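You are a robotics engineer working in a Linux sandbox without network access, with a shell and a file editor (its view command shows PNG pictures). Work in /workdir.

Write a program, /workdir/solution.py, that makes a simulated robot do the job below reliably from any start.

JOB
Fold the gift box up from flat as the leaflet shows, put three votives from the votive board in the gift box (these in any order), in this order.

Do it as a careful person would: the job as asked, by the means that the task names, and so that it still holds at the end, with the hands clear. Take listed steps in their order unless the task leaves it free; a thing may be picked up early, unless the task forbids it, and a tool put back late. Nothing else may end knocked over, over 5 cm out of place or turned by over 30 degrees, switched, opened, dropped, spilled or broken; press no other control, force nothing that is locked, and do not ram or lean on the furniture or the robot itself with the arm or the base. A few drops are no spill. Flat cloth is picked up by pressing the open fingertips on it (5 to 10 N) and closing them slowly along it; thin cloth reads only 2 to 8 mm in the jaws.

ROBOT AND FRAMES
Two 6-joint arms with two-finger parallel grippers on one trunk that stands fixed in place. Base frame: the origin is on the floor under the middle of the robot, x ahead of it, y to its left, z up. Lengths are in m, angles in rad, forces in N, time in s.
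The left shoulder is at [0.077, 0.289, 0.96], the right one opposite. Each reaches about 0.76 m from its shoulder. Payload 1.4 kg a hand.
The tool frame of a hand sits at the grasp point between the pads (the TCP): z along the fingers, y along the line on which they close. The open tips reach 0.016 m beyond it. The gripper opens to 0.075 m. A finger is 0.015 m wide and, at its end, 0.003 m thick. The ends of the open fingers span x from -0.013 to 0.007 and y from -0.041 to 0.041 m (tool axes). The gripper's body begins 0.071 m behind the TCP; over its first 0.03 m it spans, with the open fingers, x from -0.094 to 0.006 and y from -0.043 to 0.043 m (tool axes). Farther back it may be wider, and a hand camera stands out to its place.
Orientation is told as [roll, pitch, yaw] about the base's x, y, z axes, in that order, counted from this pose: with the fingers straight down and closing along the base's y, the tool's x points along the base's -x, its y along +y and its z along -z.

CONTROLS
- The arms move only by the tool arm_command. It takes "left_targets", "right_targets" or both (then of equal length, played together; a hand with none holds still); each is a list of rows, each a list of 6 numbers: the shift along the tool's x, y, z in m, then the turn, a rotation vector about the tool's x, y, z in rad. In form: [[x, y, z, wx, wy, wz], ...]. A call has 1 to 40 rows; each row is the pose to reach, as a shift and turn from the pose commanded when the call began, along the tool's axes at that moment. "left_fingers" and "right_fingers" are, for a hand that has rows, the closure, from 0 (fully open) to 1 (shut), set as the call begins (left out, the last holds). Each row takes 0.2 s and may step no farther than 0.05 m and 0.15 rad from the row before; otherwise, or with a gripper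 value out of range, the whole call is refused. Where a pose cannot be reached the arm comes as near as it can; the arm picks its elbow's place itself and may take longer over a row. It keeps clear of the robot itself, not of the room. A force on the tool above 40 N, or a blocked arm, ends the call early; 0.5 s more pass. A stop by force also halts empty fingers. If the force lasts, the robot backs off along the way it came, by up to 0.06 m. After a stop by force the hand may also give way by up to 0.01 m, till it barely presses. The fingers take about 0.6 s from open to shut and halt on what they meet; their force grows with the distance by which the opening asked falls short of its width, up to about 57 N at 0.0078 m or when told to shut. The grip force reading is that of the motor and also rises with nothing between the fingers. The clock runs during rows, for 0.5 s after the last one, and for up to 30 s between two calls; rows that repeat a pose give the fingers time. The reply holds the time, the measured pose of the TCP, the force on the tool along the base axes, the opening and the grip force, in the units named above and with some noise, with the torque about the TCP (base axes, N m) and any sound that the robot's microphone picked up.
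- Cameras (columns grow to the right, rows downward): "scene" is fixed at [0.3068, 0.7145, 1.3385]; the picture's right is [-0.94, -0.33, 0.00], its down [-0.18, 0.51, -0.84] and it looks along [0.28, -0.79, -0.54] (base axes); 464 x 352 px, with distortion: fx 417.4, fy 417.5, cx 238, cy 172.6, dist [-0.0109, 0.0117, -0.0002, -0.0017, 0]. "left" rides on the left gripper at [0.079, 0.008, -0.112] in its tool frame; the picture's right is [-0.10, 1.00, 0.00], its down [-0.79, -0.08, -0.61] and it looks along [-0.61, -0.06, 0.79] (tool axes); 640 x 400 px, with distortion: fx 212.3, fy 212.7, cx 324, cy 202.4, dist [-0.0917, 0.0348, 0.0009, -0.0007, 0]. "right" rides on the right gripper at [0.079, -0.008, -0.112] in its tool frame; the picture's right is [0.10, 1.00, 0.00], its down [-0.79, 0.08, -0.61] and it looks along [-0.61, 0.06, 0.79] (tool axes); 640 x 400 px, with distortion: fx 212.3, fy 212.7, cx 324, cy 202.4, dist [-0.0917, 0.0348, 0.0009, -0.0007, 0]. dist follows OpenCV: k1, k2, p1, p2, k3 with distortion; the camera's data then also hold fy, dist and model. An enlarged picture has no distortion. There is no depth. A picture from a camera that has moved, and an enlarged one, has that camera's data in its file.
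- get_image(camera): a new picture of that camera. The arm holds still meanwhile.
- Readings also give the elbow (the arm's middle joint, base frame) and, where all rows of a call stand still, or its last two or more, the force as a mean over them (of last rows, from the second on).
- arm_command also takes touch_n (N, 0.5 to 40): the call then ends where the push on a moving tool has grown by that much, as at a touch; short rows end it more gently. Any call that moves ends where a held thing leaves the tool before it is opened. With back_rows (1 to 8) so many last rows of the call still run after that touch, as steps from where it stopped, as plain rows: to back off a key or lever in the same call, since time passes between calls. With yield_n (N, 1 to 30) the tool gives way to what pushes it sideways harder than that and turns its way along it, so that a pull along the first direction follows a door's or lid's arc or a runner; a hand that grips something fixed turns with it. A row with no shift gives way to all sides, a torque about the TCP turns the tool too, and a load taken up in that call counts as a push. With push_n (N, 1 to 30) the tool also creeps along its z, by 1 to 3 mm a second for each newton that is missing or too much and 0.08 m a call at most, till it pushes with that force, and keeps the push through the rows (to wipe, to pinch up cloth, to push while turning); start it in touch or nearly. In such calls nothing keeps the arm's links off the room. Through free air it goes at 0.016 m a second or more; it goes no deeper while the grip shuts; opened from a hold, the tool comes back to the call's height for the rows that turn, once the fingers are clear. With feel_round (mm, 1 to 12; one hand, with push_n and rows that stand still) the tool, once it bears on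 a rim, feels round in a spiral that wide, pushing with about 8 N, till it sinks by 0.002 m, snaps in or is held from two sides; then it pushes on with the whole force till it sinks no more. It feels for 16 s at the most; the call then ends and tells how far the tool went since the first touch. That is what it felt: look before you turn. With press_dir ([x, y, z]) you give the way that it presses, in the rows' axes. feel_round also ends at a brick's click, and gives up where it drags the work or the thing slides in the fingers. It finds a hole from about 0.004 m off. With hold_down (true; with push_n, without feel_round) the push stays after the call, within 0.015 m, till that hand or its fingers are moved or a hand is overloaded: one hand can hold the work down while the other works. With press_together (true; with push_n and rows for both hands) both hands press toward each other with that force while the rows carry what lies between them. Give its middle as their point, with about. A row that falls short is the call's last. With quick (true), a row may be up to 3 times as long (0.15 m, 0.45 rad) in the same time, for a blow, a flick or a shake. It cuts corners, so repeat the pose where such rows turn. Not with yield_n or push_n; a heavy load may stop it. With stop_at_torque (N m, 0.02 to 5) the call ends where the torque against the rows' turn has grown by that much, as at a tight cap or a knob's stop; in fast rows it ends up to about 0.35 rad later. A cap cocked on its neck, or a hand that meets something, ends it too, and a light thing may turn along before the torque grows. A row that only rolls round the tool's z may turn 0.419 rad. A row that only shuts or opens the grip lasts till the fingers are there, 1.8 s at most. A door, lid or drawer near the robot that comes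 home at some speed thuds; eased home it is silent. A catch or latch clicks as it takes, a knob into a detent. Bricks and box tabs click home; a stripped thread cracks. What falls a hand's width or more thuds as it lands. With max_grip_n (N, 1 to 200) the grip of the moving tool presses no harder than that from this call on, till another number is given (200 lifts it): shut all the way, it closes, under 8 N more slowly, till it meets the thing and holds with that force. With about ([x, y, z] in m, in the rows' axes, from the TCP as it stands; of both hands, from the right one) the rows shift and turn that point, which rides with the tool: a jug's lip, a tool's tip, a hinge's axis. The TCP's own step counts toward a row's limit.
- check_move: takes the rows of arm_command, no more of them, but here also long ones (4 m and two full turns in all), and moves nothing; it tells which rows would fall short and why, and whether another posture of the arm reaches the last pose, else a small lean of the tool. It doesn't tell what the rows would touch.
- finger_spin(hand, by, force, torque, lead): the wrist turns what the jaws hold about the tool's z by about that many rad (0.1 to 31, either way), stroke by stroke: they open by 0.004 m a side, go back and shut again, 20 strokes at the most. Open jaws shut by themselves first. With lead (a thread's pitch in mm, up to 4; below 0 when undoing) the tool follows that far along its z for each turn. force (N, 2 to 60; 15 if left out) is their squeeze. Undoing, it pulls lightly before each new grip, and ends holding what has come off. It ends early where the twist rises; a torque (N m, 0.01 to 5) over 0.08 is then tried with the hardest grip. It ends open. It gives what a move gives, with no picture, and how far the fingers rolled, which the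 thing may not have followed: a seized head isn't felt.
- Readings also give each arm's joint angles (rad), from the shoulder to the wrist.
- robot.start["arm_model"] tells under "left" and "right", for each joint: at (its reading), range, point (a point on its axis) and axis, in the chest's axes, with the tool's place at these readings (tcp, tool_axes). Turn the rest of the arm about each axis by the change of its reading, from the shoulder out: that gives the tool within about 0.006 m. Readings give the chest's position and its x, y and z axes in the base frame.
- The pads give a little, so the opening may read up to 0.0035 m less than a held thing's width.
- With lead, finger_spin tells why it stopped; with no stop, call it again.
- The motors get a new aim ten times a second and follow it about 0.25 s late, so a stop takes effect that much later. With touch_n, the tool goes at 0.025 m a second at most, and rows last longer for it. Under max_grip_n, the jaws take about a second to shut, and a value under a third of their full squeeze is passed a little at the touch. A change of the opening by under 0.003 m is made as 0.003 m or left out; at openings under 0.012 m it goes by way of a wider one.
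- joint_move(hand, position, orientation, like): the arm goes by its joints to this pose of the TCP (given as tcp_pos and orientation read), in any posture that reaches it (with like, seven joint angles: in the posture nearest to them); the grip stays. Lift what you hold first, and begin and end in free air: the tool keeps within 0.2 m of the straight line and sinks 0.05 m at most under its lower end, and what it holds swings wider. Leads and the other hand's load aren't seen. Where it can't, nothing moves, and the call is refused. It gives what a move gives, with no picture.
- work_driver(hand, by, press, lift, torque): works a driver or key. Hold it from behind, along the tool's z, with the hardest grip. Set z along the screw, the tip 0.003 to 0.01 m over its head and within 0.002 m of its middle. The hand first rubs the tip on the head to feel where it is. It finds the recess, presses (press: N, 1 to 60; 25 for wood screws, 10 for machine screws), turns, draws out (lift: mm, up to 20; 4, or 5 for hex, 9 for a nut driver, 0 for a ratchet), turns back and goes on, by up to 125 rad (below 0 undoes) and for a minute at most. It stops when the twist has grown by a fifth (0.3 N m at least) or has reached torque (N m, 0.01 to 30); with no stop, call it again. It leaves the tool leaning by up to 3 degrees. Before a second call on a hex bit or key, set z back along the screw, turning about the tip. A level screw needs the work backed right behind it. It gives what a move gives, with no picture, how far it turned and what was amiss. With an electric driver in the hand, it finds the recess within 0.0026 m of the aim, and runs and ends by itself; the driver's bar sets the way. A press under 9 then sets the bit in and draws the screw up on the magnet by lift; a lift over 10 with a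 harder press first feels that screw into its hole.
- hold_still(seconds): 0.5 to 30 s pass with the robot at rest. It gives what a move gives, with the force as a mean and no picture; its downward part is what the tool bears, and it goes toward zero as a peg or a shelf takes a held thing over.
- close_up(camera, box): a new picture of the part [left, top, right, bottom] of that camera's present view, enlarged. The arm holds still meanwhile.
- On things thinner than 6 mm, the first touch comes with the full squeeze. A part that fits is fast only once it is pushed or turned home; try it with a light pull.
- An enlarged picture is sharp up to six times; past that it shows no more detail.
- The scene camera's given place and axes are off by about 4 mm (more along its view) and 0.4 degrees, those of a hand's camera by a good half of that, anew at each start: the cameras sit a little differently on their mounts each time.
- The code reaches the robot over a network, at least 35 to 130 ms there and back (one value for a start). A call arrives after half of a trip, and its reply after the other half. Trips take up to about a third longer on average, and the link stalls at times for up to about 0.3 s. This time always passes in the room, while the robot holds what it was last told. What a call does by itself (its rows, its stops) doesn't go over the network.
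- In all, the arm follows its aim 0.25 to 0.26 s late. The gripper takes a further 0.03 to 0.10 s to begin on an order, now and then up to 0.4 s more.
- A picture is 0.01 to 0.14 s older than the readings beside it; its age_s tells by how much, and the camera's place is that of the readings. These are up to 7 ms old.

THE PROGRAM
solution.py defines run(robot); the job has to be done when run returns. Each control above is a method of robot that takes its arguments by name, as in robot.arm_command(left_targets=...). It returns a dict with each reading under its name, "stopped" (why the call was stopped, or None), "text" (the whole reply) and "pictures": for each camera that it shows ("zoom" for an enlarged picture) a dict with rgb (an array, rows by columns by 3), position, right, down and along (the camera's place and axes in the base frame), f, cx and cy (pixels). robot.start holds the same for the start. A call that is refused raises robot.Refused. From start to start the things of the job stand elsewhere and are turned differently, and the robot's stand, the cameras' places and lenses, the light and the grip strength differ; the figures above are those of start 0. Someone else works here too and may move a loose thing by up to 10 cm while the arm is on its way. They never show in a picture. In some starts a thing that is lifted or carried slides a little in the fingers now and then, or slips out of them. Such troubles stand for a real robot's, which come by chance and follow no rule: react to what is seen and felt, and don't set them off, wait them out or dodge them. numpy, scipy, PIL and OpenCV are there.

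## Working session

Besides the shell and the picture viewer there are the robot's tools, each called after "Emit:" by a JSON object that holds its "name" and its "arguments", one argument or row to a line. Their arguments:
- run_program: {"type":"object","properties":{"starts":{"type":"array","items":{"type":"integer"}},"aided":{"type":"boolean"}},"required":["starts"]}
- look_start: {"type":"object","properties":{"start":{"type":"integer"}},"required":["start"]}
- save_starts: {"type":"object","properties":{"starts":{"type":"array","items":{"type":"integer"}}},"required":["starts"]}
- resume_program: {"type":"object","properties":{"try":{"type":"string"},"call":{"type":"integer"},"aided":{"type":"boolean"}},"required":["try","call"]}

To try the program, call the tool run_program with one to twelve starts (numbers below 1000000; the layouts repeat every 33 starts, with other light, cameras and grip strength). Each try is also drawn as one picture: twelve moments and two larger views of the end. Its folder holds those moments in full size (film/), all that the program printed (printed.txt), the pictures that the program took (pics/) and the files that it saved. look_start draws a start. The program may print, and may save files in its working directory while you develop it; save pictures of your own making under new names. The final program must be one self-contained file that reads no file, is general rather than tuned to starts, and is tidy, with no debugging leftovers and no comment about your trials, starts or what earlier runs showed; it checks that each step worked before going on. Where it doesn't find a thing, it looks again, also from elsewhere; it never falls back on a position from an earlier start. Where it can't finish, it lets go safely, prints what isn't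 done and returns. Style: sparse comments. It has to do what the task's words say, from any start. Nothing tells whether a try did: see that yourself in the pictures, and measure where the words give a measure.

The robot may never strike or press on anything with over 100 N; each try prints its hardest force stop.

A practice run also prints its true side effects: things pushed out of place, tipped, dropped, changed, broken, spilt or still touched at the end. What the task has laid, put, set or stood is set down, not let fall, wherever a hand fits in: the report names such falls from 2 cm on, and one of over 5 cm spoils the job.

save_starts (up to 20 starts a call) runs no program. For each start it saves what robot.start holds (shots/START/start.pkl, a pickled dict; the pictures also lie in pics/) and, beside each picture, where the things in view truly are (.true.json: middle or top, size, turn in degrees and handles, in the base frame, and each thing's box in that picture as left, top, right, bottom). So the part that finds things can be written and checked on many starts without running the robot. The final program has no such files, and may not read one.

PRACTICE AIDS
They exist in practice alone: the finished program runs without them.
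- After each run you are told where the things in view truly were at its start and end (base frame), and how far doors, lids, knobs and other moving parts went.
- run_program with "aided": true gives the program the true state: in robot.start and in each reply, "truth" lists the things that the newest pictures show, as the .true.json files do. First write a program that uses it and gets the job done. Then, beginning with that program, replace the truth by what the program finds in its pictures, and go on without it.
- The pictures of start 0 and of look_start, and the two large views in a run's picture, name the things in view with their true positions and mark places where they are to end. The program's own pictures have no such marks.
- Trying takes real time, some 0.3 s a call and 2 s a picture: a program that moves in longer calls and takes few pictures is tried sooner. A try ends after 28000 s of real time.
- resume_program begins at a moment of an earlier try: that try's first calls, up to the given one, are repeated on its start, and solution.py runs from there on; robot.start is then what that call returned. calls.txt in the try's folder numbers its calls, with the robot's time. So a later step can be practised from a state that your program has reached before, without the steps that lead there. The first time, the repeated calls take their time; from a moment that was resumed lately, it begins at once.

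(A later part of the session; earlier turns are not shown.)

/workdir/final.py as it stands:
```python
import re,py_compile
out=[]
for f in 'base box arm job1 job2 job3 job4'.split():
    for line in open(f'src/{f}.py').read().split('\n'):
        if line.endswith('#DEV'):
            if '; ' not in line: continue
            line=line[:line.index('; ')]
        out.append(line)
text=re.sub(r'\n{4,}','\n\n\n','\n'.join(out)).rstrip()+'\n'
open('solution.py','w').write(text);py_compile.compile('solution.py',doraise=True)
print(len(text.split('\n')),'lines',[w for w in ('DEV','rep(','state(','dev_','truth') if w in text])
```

Emit:
{"name": "resume_program", "arguments": {
  "try": "097_start87",
  "call": 467,
  "aided": true
}}

```text
start 87: the program ran to its end; ended at 914 s after 91 calls; force stops 0; side effects: none; picture: runs/098_start87/film.png
truly, at the start (base frame, m): gift box middle [0.488, 0.06, 0.741], turned -88.0 degrees; votive middle [0.445, -0.266, 0.769], turned -78.0 degrees; gift box inside top [0.492, 0.061, 0.743], turned -88.0 degrees; votive middle [0.615, -0.23, 0.769], turned -78.0 degrees; votive middle [0.53, -0.248, 0.769], turned -78.0 degrees; gift box front wall middle [0.405, 0.058, 0.741], turned to -0.0 degrees (shut 90.0, open 0.0); gift box left front ear middle [0.403, 0.182, 0.741], turned to -0.0 degrees (shut 90.0, open 0.0); gift box right front ear middle [0.41, -0.067, 0.741], turned to -0.0 degrees (shut 90.0, open 0.0); gift box left outer wall middle [0.484, 0.19, 0.741], turned to 0.0 degrees (shut 90.0, open 0.0); gift box right outer wall middle [0.492, -0.069, 0.741], turned to 0.0 degrees (shut 90.0, open 0.0); gift box left wall top middle [0.483, 0.22, 0.741], turned to -0.0 degrees (shut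 90.0, open 0.0); gift box right wall top middle [0.493, -0.099, 0.741], turned to -0.0 degrees (shut 90.0, open 0.0); gift box left inner wall middle [0.482, 0.25, 0.741], turned to -0.0 degrees (shut 90.0, open 0.0); gift box right inner wall middle [0.494, -0.129, 0.741], turned to -0.0 degrees (shut 90.0, open 0.0); gift box back wall middle [0.571, 0.063, 0.741], turned to -0.0 degrees (shut 90.0, open 0.0); gift box left back ear middle [0.566, 0.188, 0.741], turned to 0.0 degrees (shut 90.0, open 0.0)
truly, at the end (base frame, m): gift box middle [0.434, -0.008, 0.741], turned 88.0 degrees; votive middle [0.427, 0.045, 0.766], turned 3.0 degrees; gift box inside top [0.43, -0.008, 0.743], turned 88.0 degrees; votive middle [0.434, -0.011, 0.766], turned 15.0 degrees; votive middle [0.428, -0.079, 0.766], turned 6.0 degrees; mailing box middle [0.536, 0.424, 0.762], turned 7.0 degrees; gift box left wall top middle [0.431, -0.108, 0.795], turned to 90.4 degrees (shut 90.0, open 0.0); gift box left outer wall middle [0.43, -0.112, 0.768], turned to 89.5 degrees (shut 90.0, open 0.0); gift box left inner wall middle [0.431, -0.104, 0.768], turned to 88.8 degrees (shut 90.0, open 0.0); votive board middle [0.53, -0.248, 0.743], turned -78.0 degrees; gift box left front ear middle [0.463, -0.109, 0.767], turned to 89.5 degrees (shut 90.0, open 0.0); gift box right wall top middle [0.438, 0.092, 0.795], turned to 89.2 degrees (shut 90.0, open 0.0); gift box right back ear middle [0.406, 0.093, 0.767], turned to 89.5 degrees (shut 90.0, open 0.0); gift box right outer wall middle [0.438, 0.095, 0.768], turned to 89.5 degrees (shut 90.0, open 0.0); gift box right inner wall middle [0.438, 0.088, 0.769], turned to 90.0 degrees (shut 90.0, open 0.0); gift box back wall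 middle [0.378, -0.006, 0.768], turned to 89.8 degrees (shut 90.0, open 0.0)
truly, parts that move: gift box front wall turns from 90 (shut) to 0 (open) degrees: -0 at the start, -0 to 153.3 on the way, 89.4 at the end; gift box left front ear turns from 90 (shut) to 0 (open) degrees: -0 at the start, -42.6 to 164.6 on the way, 89.5 at the end; gift box right front ear turns from 90 (shut) to 0 (open) degrees: -0 at the start, -42.6 to 154.3 on the way, 89.5 at the end; gift box left outer wall turns from 90 (shut) to 0 (open) degrees: 0 at the start, -1.9 to 90.5 on the way, 89.5 at the end; gift box right outer wall turns from 90 (shut) to 0 (open) degrees: 0 at the start, -3.6 to 90.5 on the way, 89.5 at the end; gift box left wall top turns from 90 (shut) to 0 (open) degrees: -0 at the start, -0 to 98.9 on the way, 90.4 at the end; gift box right wall top turns from 90 (shut) to 0 (open) degrees: -0 at the start, -0 to 98.8 on the way, 89.2 at the end; gift box left inner wall turns from 90 (shut) to 0 (open) degrees: -0 at the start, -0 to 104.7 on the way, 88.8 at the end
```

```bash
cd /workdir && grep "look#\|> fill\|votives" runs/098_start87/log.txt | cut -c1-70
```

```text
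  look#469 r 226 s0.05 0.450 -0.004 0.744 -90.9 w-=93 e--=88~3 e-+=86 
  votives [ 640 -223][25  7  2] [ 555 -244][25  4  2]
> fill_1 #469 clicks 2 bw=90 fw=89 lbe=90 lfe=90 liw=89 low=90 lwt=90 
  votives [ 629 -217][14 13  2] [ 545 -237][15 11  2] [ 461 -258][16  
  look#473 r 84 s0.00 0.451 0.003 0.744 -90.7 w-=93 e--=88~3 e-+=86 w+
  votives 
  votives [ 609 -223][-6  7  1] [ 536 -240][ 6  8 -2] [ 457 -259][12  
  votives [ 607 -222][-8  8  0] [ 546 -237][16 11 -7] [ 461 -257][16  
  look#482 r 50 s0.00 0.445 -0.004 0.744 -91.4 w-=93 e--=88~3 e-+=86 w
  look#498 r 233 s0.04 0.449 -0.004 0.744 -90.5 w-=93 e--=88~3 e-+=86 
  votives [ 640 -222][25  8  2] [ 555 -243][25  5  2] [439  50][12  5 
> fill_2 #498 clicks 2 bw=90 fw=89 lbe=90 lfe=90 liw=89 low=90 lwt=90 
  votives [434  52][7 7 5] [ 629 -217][14 13  2] [ 546 -237][16 11  2]
  look#502 r 107 s0.00 0.448 0.002 0.744 -90.4 w-=93 e--=88~3 e-+=86 w
  votives [439  57][12 12  3]
  votives [ 633 -217][18 13 -1] [ 548 -237][18 11  0]
  votives [ 638 -216][23 14 -2] [ 550 -237][20 11  1]
  look#511 r 46 s0.00 0.450 0.002 0.744 -90.8 w-=93 e--=88~3 e-+=86 w+
  look#525 r 221 s0.05 0.451 -0.003 0.744 -90.4 w-=93 e--=88~3 e-+=86 
  votives [ 643 -221][28  9  2] [441  51][14  6  5] [450  -6][16  5  4
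> fill_3 #525 clicks 2 bw=90 fw=89 lbe=90 lfe=90 liw=89 low=90 lwt=90 
  votives [432  51][5 6 5] [441  -5][7 6 5] [ 628 -217][13 13  1]
  look#529 r 183 s0.01 0.445 0.002 0.744 -90.3 w-=93 e--=88~3 e-+=86 w
  votives [436  57][ 9 12  3]
  votives [ 639 -218][24 12  2]
  votives [ 645 -216][30 14  4]
  look#540 r 107 s0.03 0.447 0.003 0.744 -90.6 w-=93 e--=88~3 e-+=86 w
  look#556 r 218 s0.06 0.449 -0.000 0.744 -90.1 w-=93 e--=87~3 e-+=86 
  votives [439  53][12  8  5] [448  -3][14  8  4] [443 -71][15  8  6]
> fill_4 #556 clicks 2 bw=90 fw=89 lbe=90 lfe=90 liw=89 low=90 lwt=90 
```

View /workdir/runs/098_start87/fit_0480.jpg

```text
The path /workdir/runs/098_start87/fit_0480.jpg does not exist. Please provide a valid path.
```

View /workdir/runs/098_start87/fit_0482.jpg

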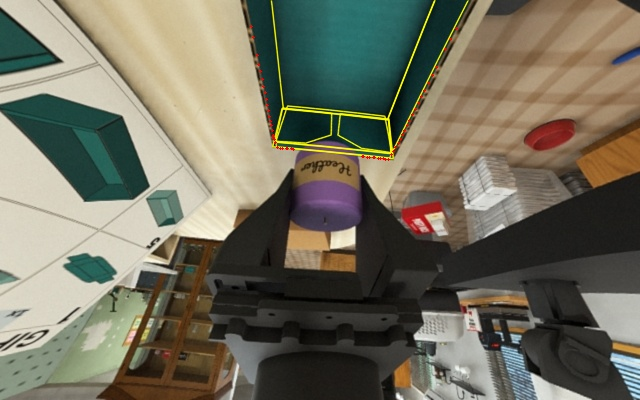

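```bash
cd /workdir && cp -r src old/src_099 && python3 final.py && grep -n "print\|#" solution.py | cut -c1-170
```

```text
1584 lines []
212:        # The votives' labels would pass for the table.
815:        # The table is known to be there, and free, only about as far as the blank lay.
1081:                # An edge that lies flat on the table takes a firmer pinch.
1129:        # A long wall that leans inward blocks the ear and the flap.
1324:        # A flap that stays down is blocked by an ear.
1531:            # One that slipped and fell in is taken up again and set down in its place.
1555:                print(f"The {side} hand could not be taken away: {why}")
1573:                print(f"Trouble in {name}: {why}")
1576:            print("Not done: " + ", ".join(name for name, _ in steps[i:]))
1579:    print("The box is folded and holds three votives.")
```

Emit:
{"name": "run_program", "arguments": {
  "starts": [224,221,219,206,208,211,213,214,200,203]
}}

```text
start 224: the program ran to its end; ended at 1093 s after 694 calls; force stops 1, the hardest at 40 N; side effects: none; picture: runs/099_start224/film.png
truly, at the start (base frame, m): gift box middle [0.458, 0.017, 0.741], turned 124.0 degrees; votive middle [0.538, -0.289, 0.769], turned -78.0 degrees; gift box inside top [0.455, 0.014, 0.743], turned 124.0 degrees; votive middle [0.623, -0.27, 0.769], turned -78.0 degrees; votive middle [0.453, -0.307, 0.769], turned -78.0 degrees; gift box right back ear middle [0.321, 0.075, 0.741], turned to -0.0 degrees (shut 90.0, open 0.0); gift box right outer wall middle [0.386, 0.125, 0.741], turned to 0.0 degrees (shut 90.0, open 0.0); gift box right wall top middle [0.369, 0.149, 0.741], turned to -0.0 degrees (shut 90.0, open 0.0); gift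 box right inner wall middle [0.353, 0.174, 0.741], turned to -0.0 degrees (shut 90.0, open 0.0); gift box back wall middle [0.389, -0.03, 0.741], turned to -0.0 degrees (shut 90.0, open 0.0); gift box right front ear middle [0.456, 0.166, 0.741], turned to 0.0 degrees (shut 90.0, open 0.0); gift box front wall middle [0.527, 0.063, 0.741], turned to -0.0 degrees (shut 90.0, open 0.0); gift box left back ear middle [0.46, -0.132, 0.741], turned to 0.0 degrees (shut 90.0, open 0.0); gift box left outer wall middle [0.53, -0.091, 0.741], turned to 0.0 degrees (shut 90.0, open 0.0); gift box left wall top middle [0.547, -0.116, 0.741], turned to -0.0 degrees (shut 90.0, open 0.0); gift box left front ear middle [0.595, -0.041, 0.741], turned to -0.0 degrees (shut 90.0, open 0.0)
truly, at the end (base frame, m): gift box middle [0.361, -0.076, 0.741], turned -94.0 degrees; votive middle [0.363, -0.019, 0.766], turned 11.0 degrees; gift box inside top [0.365, -0.076, 0.743], turned -94.0 degrees; votive middle [0.358, -0.077, 0.766], turned 2.0 degrees; votive middle [0.353, -0.147, 0.766], turned 8.0 degrees; gift box right wall top middle [0.354, -0.176, 0.795], turned to 88.7 degrees (shut 90.0, open 0.0); gift box right outer wall middle [0.354, -0.179, 0.768], turned to 89.5 degrees (shut 90.0, open 0.0); gift box right inner wall middle [0.354, -0.172, 0.769], turned to 90.5 degrees (shut 90.0, open 0.0); mailing box middle [0.554, 0.429, 0.762], turned 22.0 degrees; gift box front wall middle [0.305, -0.072, 0.768], turned to 90.5 degrees (shut 90.0, open 0.0); votive board middle [0.538, -0.289, 0.743], turned -78.0 degrees; gift box back wall middle [0.417, -0.08, 0.768], turned to 89.4 degrees (shut 90.0, open 0.0); gift box left wall top middle [0.368, 0.024, 0.795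], turned to 89.9 degrees (shut 90.0, open 0.0); gift box left inner wall middle [0.367, 0.02, 0.769], turned to 89.3 degrees (shut 90.0, open 0.0); gift box left outer wall middle [0.368, 0.027, 0.768], turned to 89.5 degrees (shut 90.0, open 0.0)
truly, parts that move: gift box right back ear turns from 90 (shut) to 0 (open) degrees: -0 at the start, -60.3 to 161.2 on the way, 89.5 at the end; gift box right outer wall turns from 90 (shut) to 0 (open) degrees: 0 at the start, 0 to 90.6 on the way, 89.5 at the end; gift box right wall top turns from 90 (shut) to 0 (open) degrees: -0 at the start, -0.1 to 99.4 on the way, 88.7 at the end; gift box right inner wall turns from 90 (shut) to 0 (open) degrees: -0 at the start, -0 to 110 on the way, 90.5 at the end; gift box back wall turns from 90 (shut) to 0 (open) degrees: -0 at the start, -0 to 159.2 on the way, 89.4 at the end; gift box right front ear turns from 90 (shut) to 0 (open) degrees: 0 at the start, -36.2 to 172 on the way, 89.5 at the end; gift box front wall turns from 90 (shut) to 0 (open) degrees: -0 at the start, -0.1 to 151.8 on the way, 90.5 at the end; gift box left back ear turns from 90 (shut) to 0 (open) degrees: 0 at the start, -60.3 to 162.2 on the way, 89.5 at the end
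The box is folded and holds three votives.

start 221: the program ran to its end; ended at 961 s after 569 calls; force stops 1, the hardest at 40 N; side effects: none; picture: runs/099_start221/film.png
truly, at the start (base frame, m): gift box middle [0.432, 0.019, 0.741], turned -105.0 degrees; votive middle [0.434, -0.258, 0.769], turned -85.0 degrees; gift box inside top [0.436, 0.018, 0.743], turned -105.0 degrees; votive middle [0.521, -0.251, 0.769], turned -85.0 degrees; votive middle [0.347, -0.266, 0.769], turned -85.0 degrees; gift box right inner wall middle [0.383, -0.164, 0.741], turned to -0.0 degrees (shut 90.0, open 0.0); gift box front wall middle [0.352, 0.041, 0.741], turned to -0.0 degrees (shut 90.0, open 0.0); gift box right wall top middle [0.391, -0.135, 0.741], turned to -0.0 degrees (shut 90.0, open 0.0); votive board middle [0.434, -0.258, 0.743], turned -85.0 degrees; gift box right outer wall middle [0.399, -0.107, 0.741], turned to 0.0 degrees (shut 90.0, open 0.0); gift box right front ear middle [0.321, -0.08, 0.741], turned to -0.0 degrees (shut 90.0, open 0.0); gift box left front ear middle [0.386, 0.161, 0.741], turned to -0.0 degrees (shut 90.0, open 0.0); gift box right back ear middle [0.479, -0.123, 0.741], turned to 0.0 degrees (shut 90.0, open 0.0); gift box left outer wall middle [0.466, 0.144, 0.741], turned to 0.0 degrees (shut 90.0, open 0.0); gift box left wall top middle [0.474, 0.173, 0.741], turned to -0.0 degrees (shut 90.0, open 0.0); gift box back wall middle [0.513, -0.003, 0.741], turned to -0.0 degrees (shut 90.0, open 0.0)
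truly, at the end (base frame, m): gift box middle [0.372, -0.059, 0.741], turned 88.0 degrees; votive middle [0.37, 0.004, 0.766], turned -2.0 degrees; gift box inside top [0.368, -0.059, 0.743], turned 88.0 degrees; votive middle [0.369, -0.055, 0.766], turned -8.0 degrees; votive middle [0.368, -0.111, 0.766], turned 0.0 degrees; gift box left wall top middle [0.369, -0.159, 0.795], turned to 89.8 degrees (shut 90.0, open 0.0); gift box left outer wall middle [0.368, -0.163, 0.768], turned to 89.5 degrees (shut 90.0, open 0.0); votive board middle [0.434, -0.258, 0.743], turned -85.0 degrees; gift box left inner wall middle [0.369, -0.155, 0.769], turned to 89.4 degrees (shut 90.0, open 0.0); mailing box middle [0.571, 0.458, 0.762], turned 142.0 degrees; gift box back wall middle [0.315, -0.057, 0.768], turned to 90.3 degrees (shut 90.0, open 0.0); gift box front wall middle [0.428, -0.061, 0.768], turned to 90.6 degrees (shut 90.0, open 0.0); gift box right wall top middle [0.374, 0.041, 0.795], turned to 88.5 degrees (shut 90.0, open 0.0); gift box right outer wall middle [0.375, 0.044, 0.768], turned to 89.5 degrees (shut 90.0, open 0.0); gift box right inner wall middle [0.374, 0.037, 0.769], turned to 90.7 degrees (shut 90.0, open 0.0)
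truly, parts that move: gift box right inner wall turns from 90 (shut) to 0 (open) degrees: -0 at the start, -0.9 to 109.8 on the way, 90.7 at the end; gift box front wall turns from 90 (shut) to 0 (open) degrees: -0 at the start, -0 to 147.7 on the way, 90.6 at the end; gift box right wall top turns from 90 (shut) to 0 (open) degrees: -0 at the start, -0 to 98.1 on the way, 88.5 at the end; gift box right outer wall turns from 90 (shut) to 0 (open) degrees: 0 at the start, -3.8 to 90 on the way, 89.5 at the end; gift box right front ear turns from 90 (shut) to 0 (open) degrees: -0 at the start, -23.5 to 151.2 on the way, 89.5 at the end; gift box left front ear turns from 90 (shut) to 0 (open) degrees: -0 at the start, -23.5 to 157 on the way, 89.5 at the end; gift box right back ear turns from 90 (shut) to 0 (open) degrees: 0 at the start, -34.8 to 162.5 on the way, 89.5 at the end; gift box left outer wall turns from 90 (shut) to 0 (open) degrees: 0 at the start, -0.4 to 90.6 on the way, 89.5 at the end
The box is folded and holds three votives.

start 219: the program ran to its end; ended at 1150 s after 695 calls; force stops 2, the hardest at 46 N; side effects: fb votive3 was dropped, not set down; picture: runs/099_start219/film.png
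truly, at the start (base frame, m): gift box middle [0.488, 0.06, 0.741], turned -88.0 degrees; votive middle [0.445, -0.266, 0.769], turned -78.0 degrees; gift box inside top [0.492, 0.061, 0.743], turned -88.0 degrees; votive middle [0.615, -0.23, 0.769], turned -78.0 degrees; votive middle [0.53, -0.248, 0.769], turned -78.0 degrees; gift box front wall middle [0.405, 0.058, 0.741], turned to -0.0 degrees (shut 90.0, open 0.0); gift box left front ear middle [0.403, 0.182, 0.741], turned to -0.0 degrees (shut 90.0, open 0.0); gift box right front ear middle [0.41, -0.067, 0.741], turned to -0.0 degrees (shut 90.0, open 0.0); gift box right inner wall middle [0.494, -0.129, 0.741], turned to -0.0 degrees (shut 90.0, open 0.0); gift box right wall top middle [0.493, -0.099, 0.741], turned to -0.0 degrees (shut 90.0, open 0.0); gift box left outer wall middle [0.484, 0.19, 0.741], turned to 0.0 degrees (shut 90.0, open 0.0); gift box right outer wall middle [0.492, -0.069, 0.741], turned to 0.0 degrees (shut 90.0, open 0.0); votive board middle [0.53, -0.248, 0.743], turned -78.0 degrees; gift box left wall top middle [0.483, 0.22, 0.741], turned to -0.0 degrees (shut 90.0, open 0.0); gift box left inner wall middle [0.482, 0.25, 0.741], turned to -0.0 degrees (shut 90.0, open 0.0); gift box back wall middle [0.571, 0.063, 0.741], turned to -0.0 degrees (shut 90.0, open 0.0)
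truly, at the end (base frame, m): gift box middle [0.337, -0.199, 0.001], turned 156.0 degrees; votive middle [0.285, -0.182, 0.026], turned -37.0 degrees; gift box inside top [0.335, -0.202, 0.003], turned 156.0 degrees; votive middle [0.394, -0.246, 0.026], turned -24.0 degrees; votive middle [0.415, -0.199, 0.026], turned 115.0 degrees; mailing box middle [0.536, 0.424, 0.762], turned 7.0 degrees; votive board middle [0.53, -0.248, 0.743], turned -78.0 degrees
truly, parts that move: gift box front wall turns from 90 (shut) to 0 (open) degrees: -0 at the start, -0 to 158.5 on the way, 90.4 at the end; gift box left front ear turns from 90 (shut) to 0 (open) degrees: -0 at the start, -58.6 to 161 on the way, 89.5 at the end; gift box right front ear turns from 90 (shut) to 0 (open) degrees: -0 at the start, -58.6 to 154.7 on the way, 89.5 at the end; gift box right inner wall turns from 90 (shut) to 0 (open) degrees: -0 at the start, -0 to 106.4 on the way, 89.3 at the end; gift box right wall top turns from 90 (shut) to 0 (open) degrees: -0 at the start, -0 to 99.3 on the way, 90 at the end; gift box left outer wall turns from 90 (shut) to 0 (open) degrees: 0 at the start, -1.6 to 90.5 on the way, 89.5 at the end; gift box right outer wall turns from 90 (shut) to 0 (open) degrees: 0 at the start, -3.2 to 90.5 on the way, 89.5 at the end; gift box left wall top turns from 90 (shut) to 0 (open) degrees: -0 at the start, -0 to 99.4 on the way, 88.6 at the end
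Trouble in putting the votives in: the box is not where it was
Trouble in putting the votives in: the box is not where it was
Trouble in putting the votives in: the box is not where it was
Not done: putting the votives in

start 206: the program ran to its end; ended at 930 s after 593 calls; force stops 1, the hardest at 40 N; side effects: none; picture: runs/099_start206/film.png
truly, at the start (base frame, m): gift box middle [0.49, 0.16, 0.741], turned 121.0 degrees; votive middle [0.474, -0.136, 0.769], turned -87.0 degrees; gift box inside top [0.487, 0.158, 0.743], turned 121.0 degrees; votive middle [0.561, -0.132, 0.769], turned -87.0 degrees; votive middle [0.648, -0.128, 0.769], turned -87.0 degrees; gift box right back ear middle [0.355, 0.224, 0.741], turned to -0.0 degrees (shut 90.0, open 0.0); gift box back wall middle [0.419, 0.117, 0.741], turned to -0.0 degrees (shut 90.0, open 0.0); gift box right outer wall middle [0.423, 0.271, 0.741], turned to 0.0 degrees (shut 90.0, open 0.0); gift box right wall top middle [0.407, 0.297, 0.741], turned to -0.0 degrees (shut 90.0, open 0.0); gift box right inner wall middle [0.392, 0.322, 0.741], turned to -0.0 degrees (shut 90.0, open 0.0); gift box left back ear middle [0.485, 0.011, 0.741], turned to 0.0 degrees (shut 90.0, open 0.0); gift box right front ear middle [0.495, 0.309, 0.741], turned to 0.0 degrees (shut 90.0, open 0.0); gift box front wall middle [0.561, 0.203, 0.741], turned to -0.0 degrees (shut 90.0, open 0.0); gift box left outer wall middle [0.557, 0.049, 0.741], turned to 0.0 degrees (shut 90.0, open 0.0); gift box left wall top middle [0.573, 0.023, 0.741], turned to -0.0 degrees (shut 90.0, open 0.0); gift box left front ear middle [0.624, 0.096, 0.741], turned to -0.0 degrees (shut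 90.0, open 0.0)
truly, at the end (base frame, m): gift box middle [0.403, 0.056, 0.741], turned -93.0 degrees; votive middle [0.404, 0.114, 0.766], turned -27.0 degrees; votive middle [0.399, 0.057, 0.766], turned -13.0 degrees; votive middle [0.398, -0.009, 0.766], turned -15.0 degrees; gift box left wall top middle [0.408, 0.156, 0.795], turned to 88.1 degrees (shut 90.0, open 0.0); gift box left outer wall middle [0.408, 0.159, 0.768], turned to 89.5 degrees (shut 90.0, open 0.0); gift box left inner wall middle [0.408, 0.152, 0.769], turned to 91.1 degrees (shut 90.0, open 0.0); mailing box middle [0.49, 0.628, 0.762], turned 19.0 degrees; gift box right wall top middle [0.398, -0.044, 0.795], turned to 89.5 degrees (shut 90.0, open 0.0); gift box right outer wall middle [0.397, -0.048, 0.768], turned to 89.5 degrees (shut 90.0, open 0.0); gift box right inner wall middle [0.398, -0.041, 0.769], turned to 89.7 degrees (shut 90.0, open 0.0); votive board middle [0.561, -0.132, 0.743], turned -87.0 degrees; gift box front wall middle [0.347, 0.059, 0.768], turned to 90.4 degrees (shut 90.0, open 0.0)
truly, parts that move: gift box right back ear turns from 90 (shut) to 0 (open) degrees: -0 at the start, -44.8 to 171.8 on the way, 89.5 at the end; gift box back wall turns from 90 (shut) to 0 (open) degrees: -0 at the start, -0 to 154.1 on the way, 89.4 at the end; gift box right outer wall turns from 90 (shut) to 0 (open) degrees: 0 at the start, -0.2 to 90.6 on the way, 89.5 at the end; gift box right wall top turns from 90 (shut) to 0 (open) degrees: -0 at the start, -0 to 99.7 on the way, 89.5 at the end; gift box right inner wall turns from 90 (shut) to 0 (open) degrees: -0 at the start, -0 to 109.9 on the way, 89.7 at the end; gift box left back ear turns from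 90 (shut) to 0 (open) degrees: 0 at the start, -44.8 to 172 on the way, 89.5 at the end; gift box right front ear turns from 90 (shut) to 0 (open) degrees: 0 at the start, -33.8 to 165.4 on the way, 89.5 at the end; gift box front wall turns from 90 (shut) to 0 (open) degrees: -0 at the start, -0 to 151 on the way, 90.4 at the end
The box is folded and holds three votives.

start 208: the program ran to its end; ended at 993 s after 595 calls; force stops 0; side effects: none; picture: runs/099_start208/film.png
truly, at the start (base frame, m): gift box middle [0.506, 0.078, 0.741], turned -71.0 degrees; votive middle [0.519, -0.189, 0.769], turned 93.0 degrees; gift box inside top [0.51, 0.079, 0.743], turned -71.0 degrees; votive middle [0.432, -0.194, 0.769], turned 93.0 degrees; votive middle [0.606, -0.185, 0.769], turned 93.0 degrees; gift box left front ear middle [0.389, 0.17, 0.741], turned to -0.0 degrees (shut 90.0, open 0.0); gift box front wall middle [0.427, 0.051, 0.741], turned to -0.0 degrees (shut 90.0, open 0.0); gift box left outer wall middle [0.465, 0.201, 0.741], turned to 0.0 degrees (shut 90.0, open 0.0); gift box left wall top middle [0.455, 0.229, 0.741], turned to -0.0 degrees (shut 90.0, open 0.0); gift box left inner wall middle [0.446, 0.257, 0.741], turned to -0.0 degrees (shut 90.0, open 0.0); gift box right front ear middle [0.468, -0.066, 0.741], turned to -0.0 degrees (shut 90.0, open 0.0); gift box left back ear middle [0.544, 0.222, 0.741], turned to 0.0 degrees (shut 90.0, open 0.0); gift box back wall middle [0.585, 0.104, 0.741], turned to -0.0 degrees (shut 90.0, open 0.0); gift box right outer wall middle [0.548, -0.045, 0.741], turned to 0.0 degrees (shut 90.0, open 0.0); gift box right wall top middle [0.557, -0.074, 0.741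], turned to -0.0 degrees (shut 90.0, open 0.0); gift box right inner wall middle [0.566, -0.101, 0.741], turned to -0.0 degrees (shut 90.0, open 0.0)
truly, at the end (base frame, m): gift box middle [0.429, -0.012, 0.741], turned 89.0 degrees; votive middle [0.427, 0.05, 0.766], turned 167.0 degrees; gift box inside top [0.425, -0.012, 0.743], turned 89.0 degrees; votive middle [0.428, -0.008, 0.766], turned 173.0 degrees; votive middle [0.419, -0.074, 0.766], turned 174.0 degrees; gift box left wall top middle [0.427, -0.112, 0.795], turned to 88.4 degrees (shut 90.0, open 0.0); gift box left outer wall middle [0.427, -0.115, 0.768], turned to 89.5 degrees (shut 90.0, open 0.0); gift box left inner wall middle [0.427, -0.108, 0.769], turned to 90.8 degrees (shut 90.0, open 0.0); mailing box middle [0.583, 0.532, 0.762], turned -6.0 degrees; votive board middle [0.519, -0.189, 0.743], turned 93.0 degrees; gift box right wall top middle [0.432, 0.088, 0.795], turned to 88.9 degrees (shut 90.0, open 0.0); gift box back wall middle [0.373, -0.01, 0.768], turned to 89.4 degrees (shut 90.0, open 0.0); gift box right outer wall middle [0.432, 0.092, 0.768], turned to 89.5 degrees (shut 90.0, open 0.0); gift box right inner wall middle [0.432, 0.085, 0.769], turned to 90.4 degrees (shut 90.0, open 0.0); gift box front wall middle [0.486, -0.013, 0.768], turned to 89.4 degrees (shut 90.0, open 0.0)
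truly, parts that move: gift box left front ear turns from 90 (shut) to 0 (open) degrees: -0 at the start, -71.7 to 164.8 on the way, 89.5 at the end; gift box front wall turns from 90 (shut) to 0 (open) degrees: -0 at the start, -0 to 162 on the way, 89.4 at the end; gift box left outer wall turns from 90 (shut) to 0 (open) degrees: 0 at the start, -1.8 to 90.5 on the way, 89.5 at the end; gift box left wall top turns from 90 (shut) to 0 (open) degrees: -0 at the start, -0 to 98.9 on the way, 88.4 at the end; gift box left inner wall turns from 90 (shut) to 0 (open) degrees: -0 at the start, -0 to 108.7 on the way, 90.8 at the end; gift box right front ear turns from 90 (shut) to 0 (open) degrees: -0 at the start, -71.7 to 155.7 on the way, 89.5 at the end; gift box left back ear turns from 90 (shut) to 0 (open) degrees: 0 at the start, -40.8 to 172 on the way, 89.5 at the end; gift box back wall turns from 90 (shut) to 0 (open) degrees: -0 at the start, -0 to 153 on the way, 89.4 at the end
The box is folded and holds three votives.

start 211: the program ran to its end; ended at 922 s after 609 calls; force stops 0; side effects: none; picture: runs/099_start211/film.png
truly, at the start (base frame, m): gift box middle [0.463, 0.243, 0.741], turned -81.0 degrees; votive middle [0.479, -0.062, 0.769], turned -96.0 degrees; gift box inside top [0.467, 0.244, 0.743], turned -81.0 degrees; votive middle [0.565, -0.071, 0.769], turned -96.0 degrees; votive middle [0.393, -0.052, 0.769], turned -96.0 degrees; gift box front wall middle [0.381, 0.23, 0.741], turned to -0.0 degrees (shut 90.0, open 0.0); gift box right front ear middle [0.403, 0.107, 0.741], turned to -0.0 degrees (shut 90.0, open 0.0); gift box right outer wall middle [0.484, 0.115, 0.741], turned to 0.0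 degrees (shut 90.0, open 0.0); gift box left front ear middle [0.362, 0.353, 0.741], turned to -0.0 degrees (shut 90.0, open 0.0); gift box right wall top middle [0.489, 0.086, 0.741], turned to -0.0 degrees (shut 90.0, open 0.0); gift box right inner wall middle [0.494, 0.057, 0.741], turned to -0.0 degrees (shut 90.0, open 0.0); gift box left outer wall middle [0.442, 0.372, 0.741], turned to 0.0 degrees (shut 90.0, open 0.0); gift box back wall middle [0.545, 0.257, 0.741], turned to -0.0 degrees (shut 90.0, open 0.0); gift box right back ear middle [0.564, 0.134, 0.741], turned to -0.0 degrees (shut 90.0, open 0.0); gift box left wall top middle [0.437, 0.401, 0.741], turned to -0.0 degrees (shut 90.0, open 0.0); votive board middle [0.479, -0.062, 0.743], turned -96.0 degrees
truly, at the end (base frame, m): gift box middle [0.413, 0.131, 0.741], turned 89.0 degrees; votive middle [0.413, 0.192, 0.766], turned -62.0 degrees; votive middle [0.409, 0.138, 0.766], turned -44.0 degrees; votive middle [0.404, 0.079, 0.766], turned -27.0 degrees; gift box right wall top middle [0.414, 0.232, 0.795], turned to 90.1 degrees (shut 90.0, open 0.0); mailing box middle [0.425, 0.579, 0.762], turned -72.0 degrees; gift box right outer wall middle [0.415, 0.235, 0.768], turned to 89.5 degrees (shut 90.0, open 0.0); gift box right inner wall middle [0.414, 0.228, 0.768], turned to 89.1 degrees (shut 90.0, open 0.0); gift box back wall middle [0.356, 0.132, 0.768], turned to 90.6 degrees (shut 90.0, open 0.0); votive board middle [0.479, -0.062, 0.743], turned -97.0 degrees; gift box front wall middle [0.469, 0.13, 0.768], turned to 90.1 degrees (shut 90.0, open 0.0); gift box left wall top middle [0.411, 0.031, 0.795], turned to 89.4 degrees (shut 90.0, open 0.0); gift box left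 outer wall middle [0.411, 0.028, 0.768], turned to 89.5 degrees (shut 90.0, open 0.0); gift box left inner wall middle [0.411, 0.035, 0.769], turned to 89.8 degrees (shut 90.0, open 0.0)
truly, parts that move: gift box front wall turns from 90 (shut) to 0 (open) degrees: -0 at the start, -0 to 148 on the way, 90.1 at the end; gift box right front ear turns from 90 (shut) to 0 (open) degrees: -0 at the start, -23.7 to 169.9 on the way, 89.5 at the end; gift box right outer wall turns from 90 (shut) to 0 (open) degrees: 0 at the start, -0.4 to 90.5 on the way, 89.5 at the end; gift box left front ear turns from 90 (shut) to 0 (open) degrees: -0 at the start, -23.7 to 170.8 on the way, 89.5 at the end; gift box right wall top turns from 90 (shut) to 0 (open) degrees: -0 at the start, -0 to 100 on the way, 90.1 at the end; gift box right inner wall turns from 90 (shut) to 0 (open) degrees: -0 at the start, -0 to 110.6 on the way, 89.1 at the end; gift box left outer wall turns from 90 (shut) to 0 (open) degrees: 0 at the start, 0 to 90.5 on the way, 89.5 at the end; gift box back wall turns from 90 (shut) to 0 (open) degrees: -0 at the start, -0 to 163.1 on the way, 90.6 at the end
The box is folded and holds three votives.

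start 213: the program ran to its end; ended at 920 s after 556 calls; force stops 0; side effects: none; picture: runs/099_start213/film.png
truly, at the start (base frame, m): gift box middle [0.493, 0.194, 0.741], turned -62.0 degrees; votive middle [0.512, -0.181, 0.769], turned -131.0 degrees; gift box inside top [0.496, 0.196, 0.743], turned -62.0 degrees; votive middle [0.577, -0.238, 0.769], turned -131.0 degrees; votive middle [0.446, -0.124, 0.769], turned -131.0 degrees; gift box left front ear middle [0.362, 0.265, 0.741], turned to -0.0 degrees (shut 90.0, open 0.0); gift box front wall middle [0.419, 0.154, 0.741], turned to -0.0 degrees (shut 90.0, open 0.0); gift box left outer wall middle [0.431, 0.308, 0.741], turned to 0.0 degrees (shut 90.0, open 0.0); gift box left wall top middle [0.417, 0.335, 0.741], turned to -0.0 degrees (shut 90.0, open 0.0); gift box left inner wall middle [0.403, 0.36, 0.741], turned to -0.0 degrees (shut 90.0, open 0.0); gift box right front ear middle [0.48, 0.045, 0.741], turned to -0.0 degrees (shut 90.0, open 0.0); gift box left back ear middle [0.506, 0.342, 0.741], turned to 0.0 degrees (shut 90.0, open 0.0); gift box back wall middle [0.566, 0.233, 0.741], turned to -0.0 degrees (shut 90.0, open 0.0); gift box right outer wall middle [0.554, 0.079, 0.741], turned to 0.0 degrees (shut 90.0, open 0.0); gift box right wall top middle [0.568, 0.053, 0.741], turned to -0.0 degrees (shut 90.0, open 0.0); gift box right back ear middle [0.624, 0.123, 0.741], turned to -0.0 degrees (shut 90.0, open 0.0)
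truly, at the end (base frame, m): gift box middle [0.417, 0.085, 0.741], turned 88.0 degrees; votive middle [0.418, 0.145, 0.766], turned -73.0 degrees; gift box inside top [0.413, 0.085, 0.743], turned 88.0 degrees; votive middle [0.417, 0.091, 0.766], turned -54.0 degrees; votive middle [0.415, 0.032, 0.766], turned -49.0 degrees; gift box right wall top middle [0.42, 0.185, 0.795], turned to 88.0 degrees (shut 90.0, open 0.0); gift box right outer wall middle [0.42, 0.188, 0.768], turned to 89.5 degrees (shut 90.0, open 0.0); gift box right inner wall middle [0.42, 0.181, 0.769], turned to 91.3 degrees (shut 90.0, open 0.0); votive board middle [0.512, -0.181, 0.743], turned -131.0 degrees; gift box left wall top middle [0.415, -0.016, 0.795], turned to 88.2 degrees (shut 90.0, open 0.0); gift box left outer wall middle [0.415, -0.019, 0.768], turned to 89.5 degrees (shut 90.0, open 0.0); gift box left inner wall middle [0.415, -0.012, 0.769], turned to 91.0 degrees (shut 90.0, open 0.0); gift box back wall middle [0.361, 0.086, 0.768], turned to 90.5 degrees (shut 90.0, open 0.0); mailing box middle [0.639, 0.523, 0.762], turned -167.0 degrees; gift box front wall middle [0.474, 0.083, 0.768], turned to 89.7 degrees (shut 90.0, open 0.0)
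truly, parts that move: gift box left front ear turns from 90 (shut) to 0 (open) degrees: -0 at the start, -25.5 to 172 on the way, 89.5 at the end; gift box front wall turns from 90 (shut) to 0 (open) degrees: -0 at the start, -0 to 148.4 on the way, 89.7 at the end; gift box left outer wall turns from 90 (shut) to 0 (open) degrees: 0 at the start, 0 to 90.6 on the way, 89.5 at the end; gift box left wall top turns from 90 (shut) to 0 (open) degrees: -0 at the start, -0 to 99.6 on the way, 88.2 at the end; gift box left inner wall turns from 90 (shut) to 0 (open) degrees: -0 at the start, -0 to 110.4 on the way, 91 at the end; gift box right front ear turns from 90 (shut) to 0 (open) degrees: -0 at the start, -25.5 to 168.2 on the way, 89.5 at the end; gift box left back ear turns from 90 (shut) to 0 (open) degrees: 0 at the start, -39.8 to 166.1 on the way, 89.5 at the end; gift box back wall turns from 90 (shut) to 0 (open) degrees: -0 at the start, -0 to 153 on the way, 90.5 at the end
The box is folded and holds three votives.

start 214: the program ran to its end; ended at 872 s after 547 calls; force stops 0; side effects: none; picture: runs/099_start214/film.png
truly, at the start (base frame, m): gift box middle [0.498, 0.132, 0.741], turned -63.0 degrees; votive middle [0.5, -0.241, 0.769], turned 89.0 degrees; gift box inside top [0.502, 0.134, 0.743], turned -63.0 degrees; votive middle [0.674, -0.245, 0.769], turned 89.0 degrees; votive middle [0.587, -0.243, 0.769], turned 89.0 degrees; gift box front wall middle [0.424, 0.094, 0.741], turned to -0.0 degrees (shut 90.0, open 0.0); gift box left front ear middle [0.369, 0.206, 0.741], turned to -0.0 degrees (shut 90.0, open 0.0); gift box left outer wall middle [0.439, 0.248, 0.741], turned to 0.0 degrees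 (shut 90.0, open 0.0); gift box right front ear middle [0.483, -0.016, 0.741], turned to 0.0 degrees (shut 90.0, open 0.0); gift box left wall top middle [0.425, 0.274, 0.741], turned to -0.0 degrees (shut 90.0, open 0.0); gift box left inner wall middle [0.412, 0.301, 0.741], turned to -0.0 degrees (shut 90.0, open 0.0); gift box right outer wall middle [0.558, 0.017, 0.741], turned to 0.0 degrees (shut 90.0, open 0.0); gift box back wall middle [0.572, 0.17, 0.741], turned to -0.0 degrees (shut 90.0, open 0.0); gift box left back ear middle [0.514, 0.28, 0.741], turned to 0.0 degrees (shut 90.0, open 0.0); gift box right wall top middle [0.571, -0.01, 0.741], turned to -0.0 degrees (shut 90.0, open 0.0); gift box right inner wall middle [0.585, -0.036, 0.741], turned to -0.0 degrees (shut 90.0, open 0.0)
truly, at the end (base frame, m): gift box middle [0.422, 0.004, 0.741], turned 90.0 degrees; votive middle [0.422, 0.065, 0.766], turned 171.0 degrees; gift box inside top [0.418, 0.004, 0.743], turned 90.0 degrees; votive middle [0.42, 0.009, 0.766], turned 169.0 degrees; votive middle [0.415, -0.057, 0.766], turned 177.0 degrees; gift box left wall top middle [0.422, -0.096, 0.795], turned to 87.4 degrees (shut 90.0, open 0.0); gift box left outer wall middle [0.422, -0.099, 0.768], turned to 89.5 degrees (shut 90.0, open 0.0); gift box left inner wall middle [0.422, -0.092, 0.769], turned to 91.8 degrees (shut 90.0, open 0.0); mailing box middle [0.589, 0.479, 0.762], turned 126.0 degrees; votive board middle [0.587, -0.243, 0.743], turned 88.0 degrees; gift box right wall top middle [0.423, 0.104, 0.795], turned to 88.4 degrees (shut 90.0, open 0.0); gift box right outer wall middle [0.423, 0.108, 0.768], turned to 89.5 degrees (shut 90.0, open 0.0); gift box back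 wall middle [0.366, 0.004, 0.768], turned to 90.2 degrees (shut 90.0, open 0.0); gift box right inner wall middle [0.423, 0.101, 0.769], turned to 90.8 degrees (shut 90.0, open 0.0); gift box front wall middle [0.479, 0.004, 0.768], turned to 89.4 degrees (shut 90.0, open 0.0)
truly, parts that move: gift box front wall turns from 90 (shut) to 0 (open) degrees: -0 at the start, -0 to 147.9 on the way, 89.4 at the end; gift box left front ear turns from 90 (shut) to 0 (open) degrees: -0 at the start, -24 to 170.6 on the way, 89.5 at the end; gift box left outer wall turns from 90 (shut) to 0 (open) degrees: 0 at the start, 0 to 90.5 on the way, 89.5 at the end; gift box right front ear turns from 90 (shut) to 0 (open) degrees: 0 at the start, -24 to 167.7 on the way, 89.5 at the end; gift box left wall top turns from 90 (shut) to 0 (open) degrees: -0 at the start, -0 to 98.5 on the way, 87.4 at the end; gift box left inner wall turns from 90 (shut) to 0 (open) degrees: -0 at the start, -0 to 109.3 on the way, 91.8 at the end; gift box right outer wall turns from 90 (shut) to 0 (open) degrees: 0 at the start, -2 to 90.5 on the way, 89.5 at the end; gift box back wall turns from 90 (shut) to 0 (open) degrees: -0 at the start, -0 to 155 on the way, 90.2 at the end
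The box is folded and holds three votives.

start 200: the program ran to its end; ended at 930 s after 568 calls; force stops 0; side effects: none; picture: runs/099_start200/film.png
truly, at the start (base frame, m): gift box middle [0.389, 0.188, 0.741], turned -65.0 degrees; votive middle [0.359, -0.188, 0.769], turned -4.0 degrees; gift box inside top [0.393, 0.19, 0.743], turned -65.0 degrees; votive middle [0.353, -0.275, 0.769], turned -4.0 degrees; votive middle [0.365, -0.101, 0.769], turned -4.0 degrees; gift box front wall middle [0.314, 0.153, 0.741], turned to -0.0 degrees (shut 90.0, open 0.0); gift box right front ear middle [0.369, 0.04, 0.741], turned to -0.0 degrees (shut 90.0, open 0.0); votive board middle [0.359, -0.188, 0.743], turned -4.0 degrees; gift box left front ear middle [0.262, 0.266, 0.741], turned to -0.0 degrees (shut 90.0, open 0.0); gift box right outer wall middle [0.445, 0.07, 0.741], turned to 0.0 degrees (shut 90.0, open 0.0); gift box left outer wall middle [0.334, 0.306, 0.741], turned to 0.0 degrees (shut 90.0, open 0.0); gift box right wall top middle [0.458, 0.043, 0.741], turned to -0.0 degrees (shut 90.0, open 0.0); gift box back wall middle [0.465, 0.223, 0.741], turned to -0.0 degrees (shut 90.0, open 0.0); gift box left wall top middle [0.321, 0.333, 0.741], turned to -0.0 degrees (shut 90.0, open 0.0); gift box right inner wall middle [0.47, 0.017, 0.741], turned to -0.0 degrees (shut 90.0, open 0.0); gift box right back ear middle [0.516, 0.11, 0.741], turned to -0.0 degrees (shut 90.0, open 0.0)
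truly, at the end (base frame, m): gift box middle [0.361, 0.067, 0.741], turned 89.0 degrees; votive middle [0.36, 0.127, 0.766], turned 76.0 degrees; gift box inside top [0.357, 0.067, 0.743], turned 89.0 degrees; votive middle [0.359, 0.071, 0.766], turned 73.0 degrees; votive middle [0.358, 0.012, 0.766], turned 56.0 degrees; votive board middle [0.359, -0.188, 0.743], turned -4.0 degrees; gift box right wall top middle [0.363, 0.167, 0.795], turned to 89.5 degrees (shut 90.0, open 0.0); mailing box middle [0.487, 0.576, 0.762], turned 137.0 degrees; gift box right outer wall middle [0.363, 0.17, 0.768], turned to 89.5 degrees (shut 90.0, open 0.0); gift box right inner wall middle [0.363, 0.163, 0.769], turned to 89.8 degrees (shut 90.0, open 0.0); gift box right front ear middle [0.395, 0.166, 0.767], turned to 89.5 degrees (shut 90.0, open 0.0); gift box left wall top middle [0.358, -0.033, 0.795], turned to 89.9 degrees (shut 90.0, open 0.0); gift box left outer wall middle [0.358, -0.037, 0.768], turned to 89.5 degrees (shut 90.0, open 0.0); gift box left inner wall middle [0.358, -0.029, 0.768], turned to 89.3 degrees (shut 90.0, open 0.0); gift box back wall middle [0.305, 0.068, 0.768], turned to 90.4 degrees (shut 90.0, open 0.0); gift box front wall middle [0.418, 0.066, 0.768], turned to 89.4 degrees (shut 90.0, open 0.0)
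truly, parts that move: gift box front wall turns from 90 (shut) to 0 (open) degrees: -0 at the start, -0 to 147.7 on the way, 89.4 at the end; gift box right front ear turns from 90 (shut) to 0 (open) degrees: -0 at the start, -23 to 172 on the way, 89.5 at the end; gift box left front ear turns from 90 (shut) to 0 (open) degrees: -0 at the start, -23 to 169 on the way, 89.5 at the end; gift box right outer wall turns from 90 (shut) to 0 (open) degrees: 0 at the start, -3.2 to 90.5 on the way, 89.5 at the end; gift box left outer wall turns from 90 (shut) to 0 (open) degrees: 0 at the start, 0 to 90.5 on the way, 89.5 at the end; gift box right wall top turns from 90 (shut) to 0 (open) degrees: -0 at the start, -0 to 100.1 on the way, 89.5 at the end; gift box back wall turns from 90 (shut) to 0 (open) degrees: -0 at the start, -0 to 152.7 on the way, 90.4 at the end; gift box left wall top turns from 90 (shut) to 0 (open) degrees: -0 at the start, -0 to 99.3 on the way, 89.9 at the end
The box is folded and holds three votives.

start 203: the program ran to its end; ended at 972 s after 589 calls; force stops 0; side effects: none; picture: runs/099_start203/film.png
truly, at the start (base frame, m): gift box middle [0.501, 0.304, 0.741], turned 82.0 degrees; votive middle [0.585, 0.003, 0.769], turned -177.0 degrees; gift box inside top [0.497, 0.305, 0.743], turned 82.0 degrees; votive middle [0.589, -0.084, 0.769], turned -177.0 degrees; votive middle [0.593, -0.171, 0.769], turned -177.0 degrees; gift box left back ear middle [0.402, 0.193, 0.741], turned to 0.0 degrees (shut 90.0, open 0.0); gift box back wall middle [0.419, 0.316, 0.741], turned to -0.0 degrees (shut 90.0, open 0.0); gift box left outer wall middle [0.482, 0.176, 0.741], turned to 0.0 degrees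 (shut 90.0, open 0.0); gift box left wall top middle [0.478, 0.146, 0.741], turned to -0.0 degrees (shut 90.0, open 0.0); gift box left inner wall middle [0.474, 0.117, 0.741], turned to -0.0 degrees (shut 90.0, open 0.0); votive board middle [0.589, -0.084, 0.743], turned -177.0 degrees; gift box right back ear middle [0.438, 0.439, 0.741], turned to -0.0 degrees (shut 90.0, open 0.0); gift box left front ear middle [0.564, 0.169, 0.741], turned to -0.0 degrees (shut 90.0, open 0.0); gift box front wall middle [0.583, 0.292, 0.741], turned to -0.0 degrees (shut 90.0, open 0.0); gift box right outer wall middle [0.52, 0.433, 0.741], turned to 0.0 degrees (shut 90.0, open 0.0); gift box right wall top middle [0.524, 0.462, 0.741], turned to -0.0 degrees (shut 90.0, open 0.0)
truly, at the end (base frame, m): gift box middle [0.446, -0.007, 0.741], turned -93.0 degrees; votive middle [0.448, 0.053, 0.766], turned -104.0 degrees; gift box inside top [0.45, -0.007, 0.743], turned -93.0 degrees; votive middle [0.438, -0.01, 0.766], turned -117.0 degrees; votive middle [0.435, -0.075, 0.766], turned -111.0 degrees; gift box right wall top middle [0.44, -0.107, 0.795], turned to 88.4 degrees (shut 90.0, open 0.0); gift box right outer wall middle [0.44, -0.11, 0.768], turned to 89.5 degrees (shut 90.0, open 0.0); gift box right inner wall middle [0.441, -0.103, 0.769], turned to 90.8 degrees (shut 90.0, open 0.0); gift box left wall top middle [0.452, 0.094, 0.795], turned to 90.4 degrees (shut 90.0, open 0.0); mailing box middle [0.545, 0.664, 0.762], turned 164.0 degrees; gift box front wall middle [0.39, -0.003, 0.768], turned to 90.4 degrees (shut 90.0, open 0.0); gift box left outer wall middle [0.452, 0.097, 0.768], turned to 89.5 degrees (shut 90.0, open 0.0); gift box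 left inner wall middle [0.451, 0.09, 0.768], turned to 88.8 degrees (shut 90.0, open 0.0); gift box back wall middle [0.503, -0.01, 0.768], turned to 89.4 degrees (shut 90.0, open 0.0)
truly, parts that move: gift box left back ear turns from 90 (shut) to 0 (open) degrees: 0 at the start, -64.8 to 172 on the way, 89.5 at the end; gift box back wall turns from 90 (shut) to 0 (open) degrees: -0 at the start, -0 to 160.4 on the way, 89.4 at the end; gift box left outer wall turns from 90 (shut) to 0 (open) degrees: 0 at the start, -4 to 90.5 on the way, 89.5 at the end; gift box left wall top turns from 90 (shut) to 0 (open) degrees: -0 at the start, -0 to 100 on the way, 90.4 at the end; gift box left inner wall turns from 90 (shut) to 0 (open) degrees: -0 at the start, -0 to 106 on the way, 88.8 at the end; gift box right back ear turns from 90 (shut) to 0 (open) degrees: -0 at the start, -64.8 to 172 on the way, 89.5 at the end; gift box left front ear turns from 90 (shut) to 0 (open) degrees: -0 at the start, -36.8 to 171.4 on the way, 89.5 at the end; gift box front wall turns from 90 (shut) to 0 (open) degrees: -0 at the start, -0 to 152.2 on the way, 90.4 at the end
The box is folded and holds three votives.
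```

```bash
cd /workdir && ls runs/099_start219 && tail -90 runs/099_start219/calls.txt | cut -c1-200; ls runs/099_start219/pics | tail -40 | tr '\n' ' '
```

```text
calls.txt
film
film.png
pics
printed.txt
solution.py
606 979.9 s arm_command
607 981.1 s arm_command
608 982.1 s arm_command
609 983.1 s arm_command
610 984.1 s arm_command
611 984.9 s arm_command
612 986.4 s arm_command
613 987.8 s arm_command
614 991.8 s arm_command
615 991.9 s get_image
616 996.3 s arm_command
617 996.4 s get_image
618 1002.4 s arm_command
619 1002.5 s get_image
620 1007.9 s arm_command
621 1008.0 s get_image
622 1010.4 s arm_command
623 1010.5 s get_image
624 1012.2 s arm_command
625 1013.2 s arm_command
626 1016.0 s arm_command
627 1020.1 s arm_command
628 1020.2 s get_image
629 1024.7 s arm_command
630 1025.7 s arm_command
631 1027.1 s arm_command
632 1028.1 s arm_command
633 1029.7 s arm_command
634 1030.8 s arm_command
635 1031.8 s arm_command
636 1033.0 s arm_command
637 1034.2 s arm_command
638 1035.2 s arm_command
639 1036.2 s arm_command
640 1037.0 s arm_command
641 1038.4 s arm_command
642 1039.6 s arm_command
643 1044.5 s arm_command
644 1044.6 s get_image
645 1048.5 s arm_command
646 1048.6 s get_image
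647 1055.0 s arm_command
648 1055.1 s get_image
649 1060.9 s arm_command
650 1061.0 s get_image
651 1063.2 s arm_command
652 1063.2 s get_image
653 1065.0 s arm_command
654 1066.0 s arm_command
655 1067.0 s arm_command
656 1068.0 s arm_command
657 1070.8 s arm_command
658 1075.2 s arm_command
659 1075.3 s get_image
660 1076.3 s arm_command
661 1077.3 s arm_command
662 1078.9 s arm_command
663 1079.9 s arm_command
664 1080.9 s arm_command
665 1081.9 s arm_command
666 1083.5 s arm_command
667 1084.6 s arm_command
668 1085.6 s arm_command
669 1086.6 s arm_command
670 1089.5 s arm_command
671 1090.2 s arm_command
672 1091.7 s arm_command
673 1093.1 s arm_command
674 1093.9 s joint_move
675 1097.9 s arm_command
676 1098.0 s get_image
677 1101.4 s arm_command
678 1101.5 s get_image
679 1103.8 s arm_command
680 1103.9 s get_image
681 1105.0 s joint_move
682 1106.0 s arm_command
683 1111.7 s arm_command
684 1117.6 s arm_command
685 1117.7 s get_image
686 1121.0 s arm_command
687 1121.1 s get_image
688 1129.3 s arm_command
689 1130.4 s arm_command
690 1136.2 s arm_command
691 1136.3 s get_image
692 1139.9 s arm_command
693 1140.0 s get_image
694 1148.7 s arm_command
695 1149.7 s arm_command
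655_right.json 655_right.png 673_right.json 673_right.png 675_right.json 675_right.png 677_right.json 677_right.png 679_right.json 679_right.png 681_right.json 681_right.png 686_right.json 686_right.png 703_right.json 703_right.png 705_right.json 705_right.png 707_right.json 707_right.png 709_right.json 709_right.png 711_right.json 711_right.png 718_right.json 718_right.png 736_right.json 736_right.png 738_right.json 738_right.png 740_right.json 740_right.png 745_left.json 745_left.png 747_left.json 747_left.png 751_left.json 751_left.png 753_left.json 753_left.png 
```

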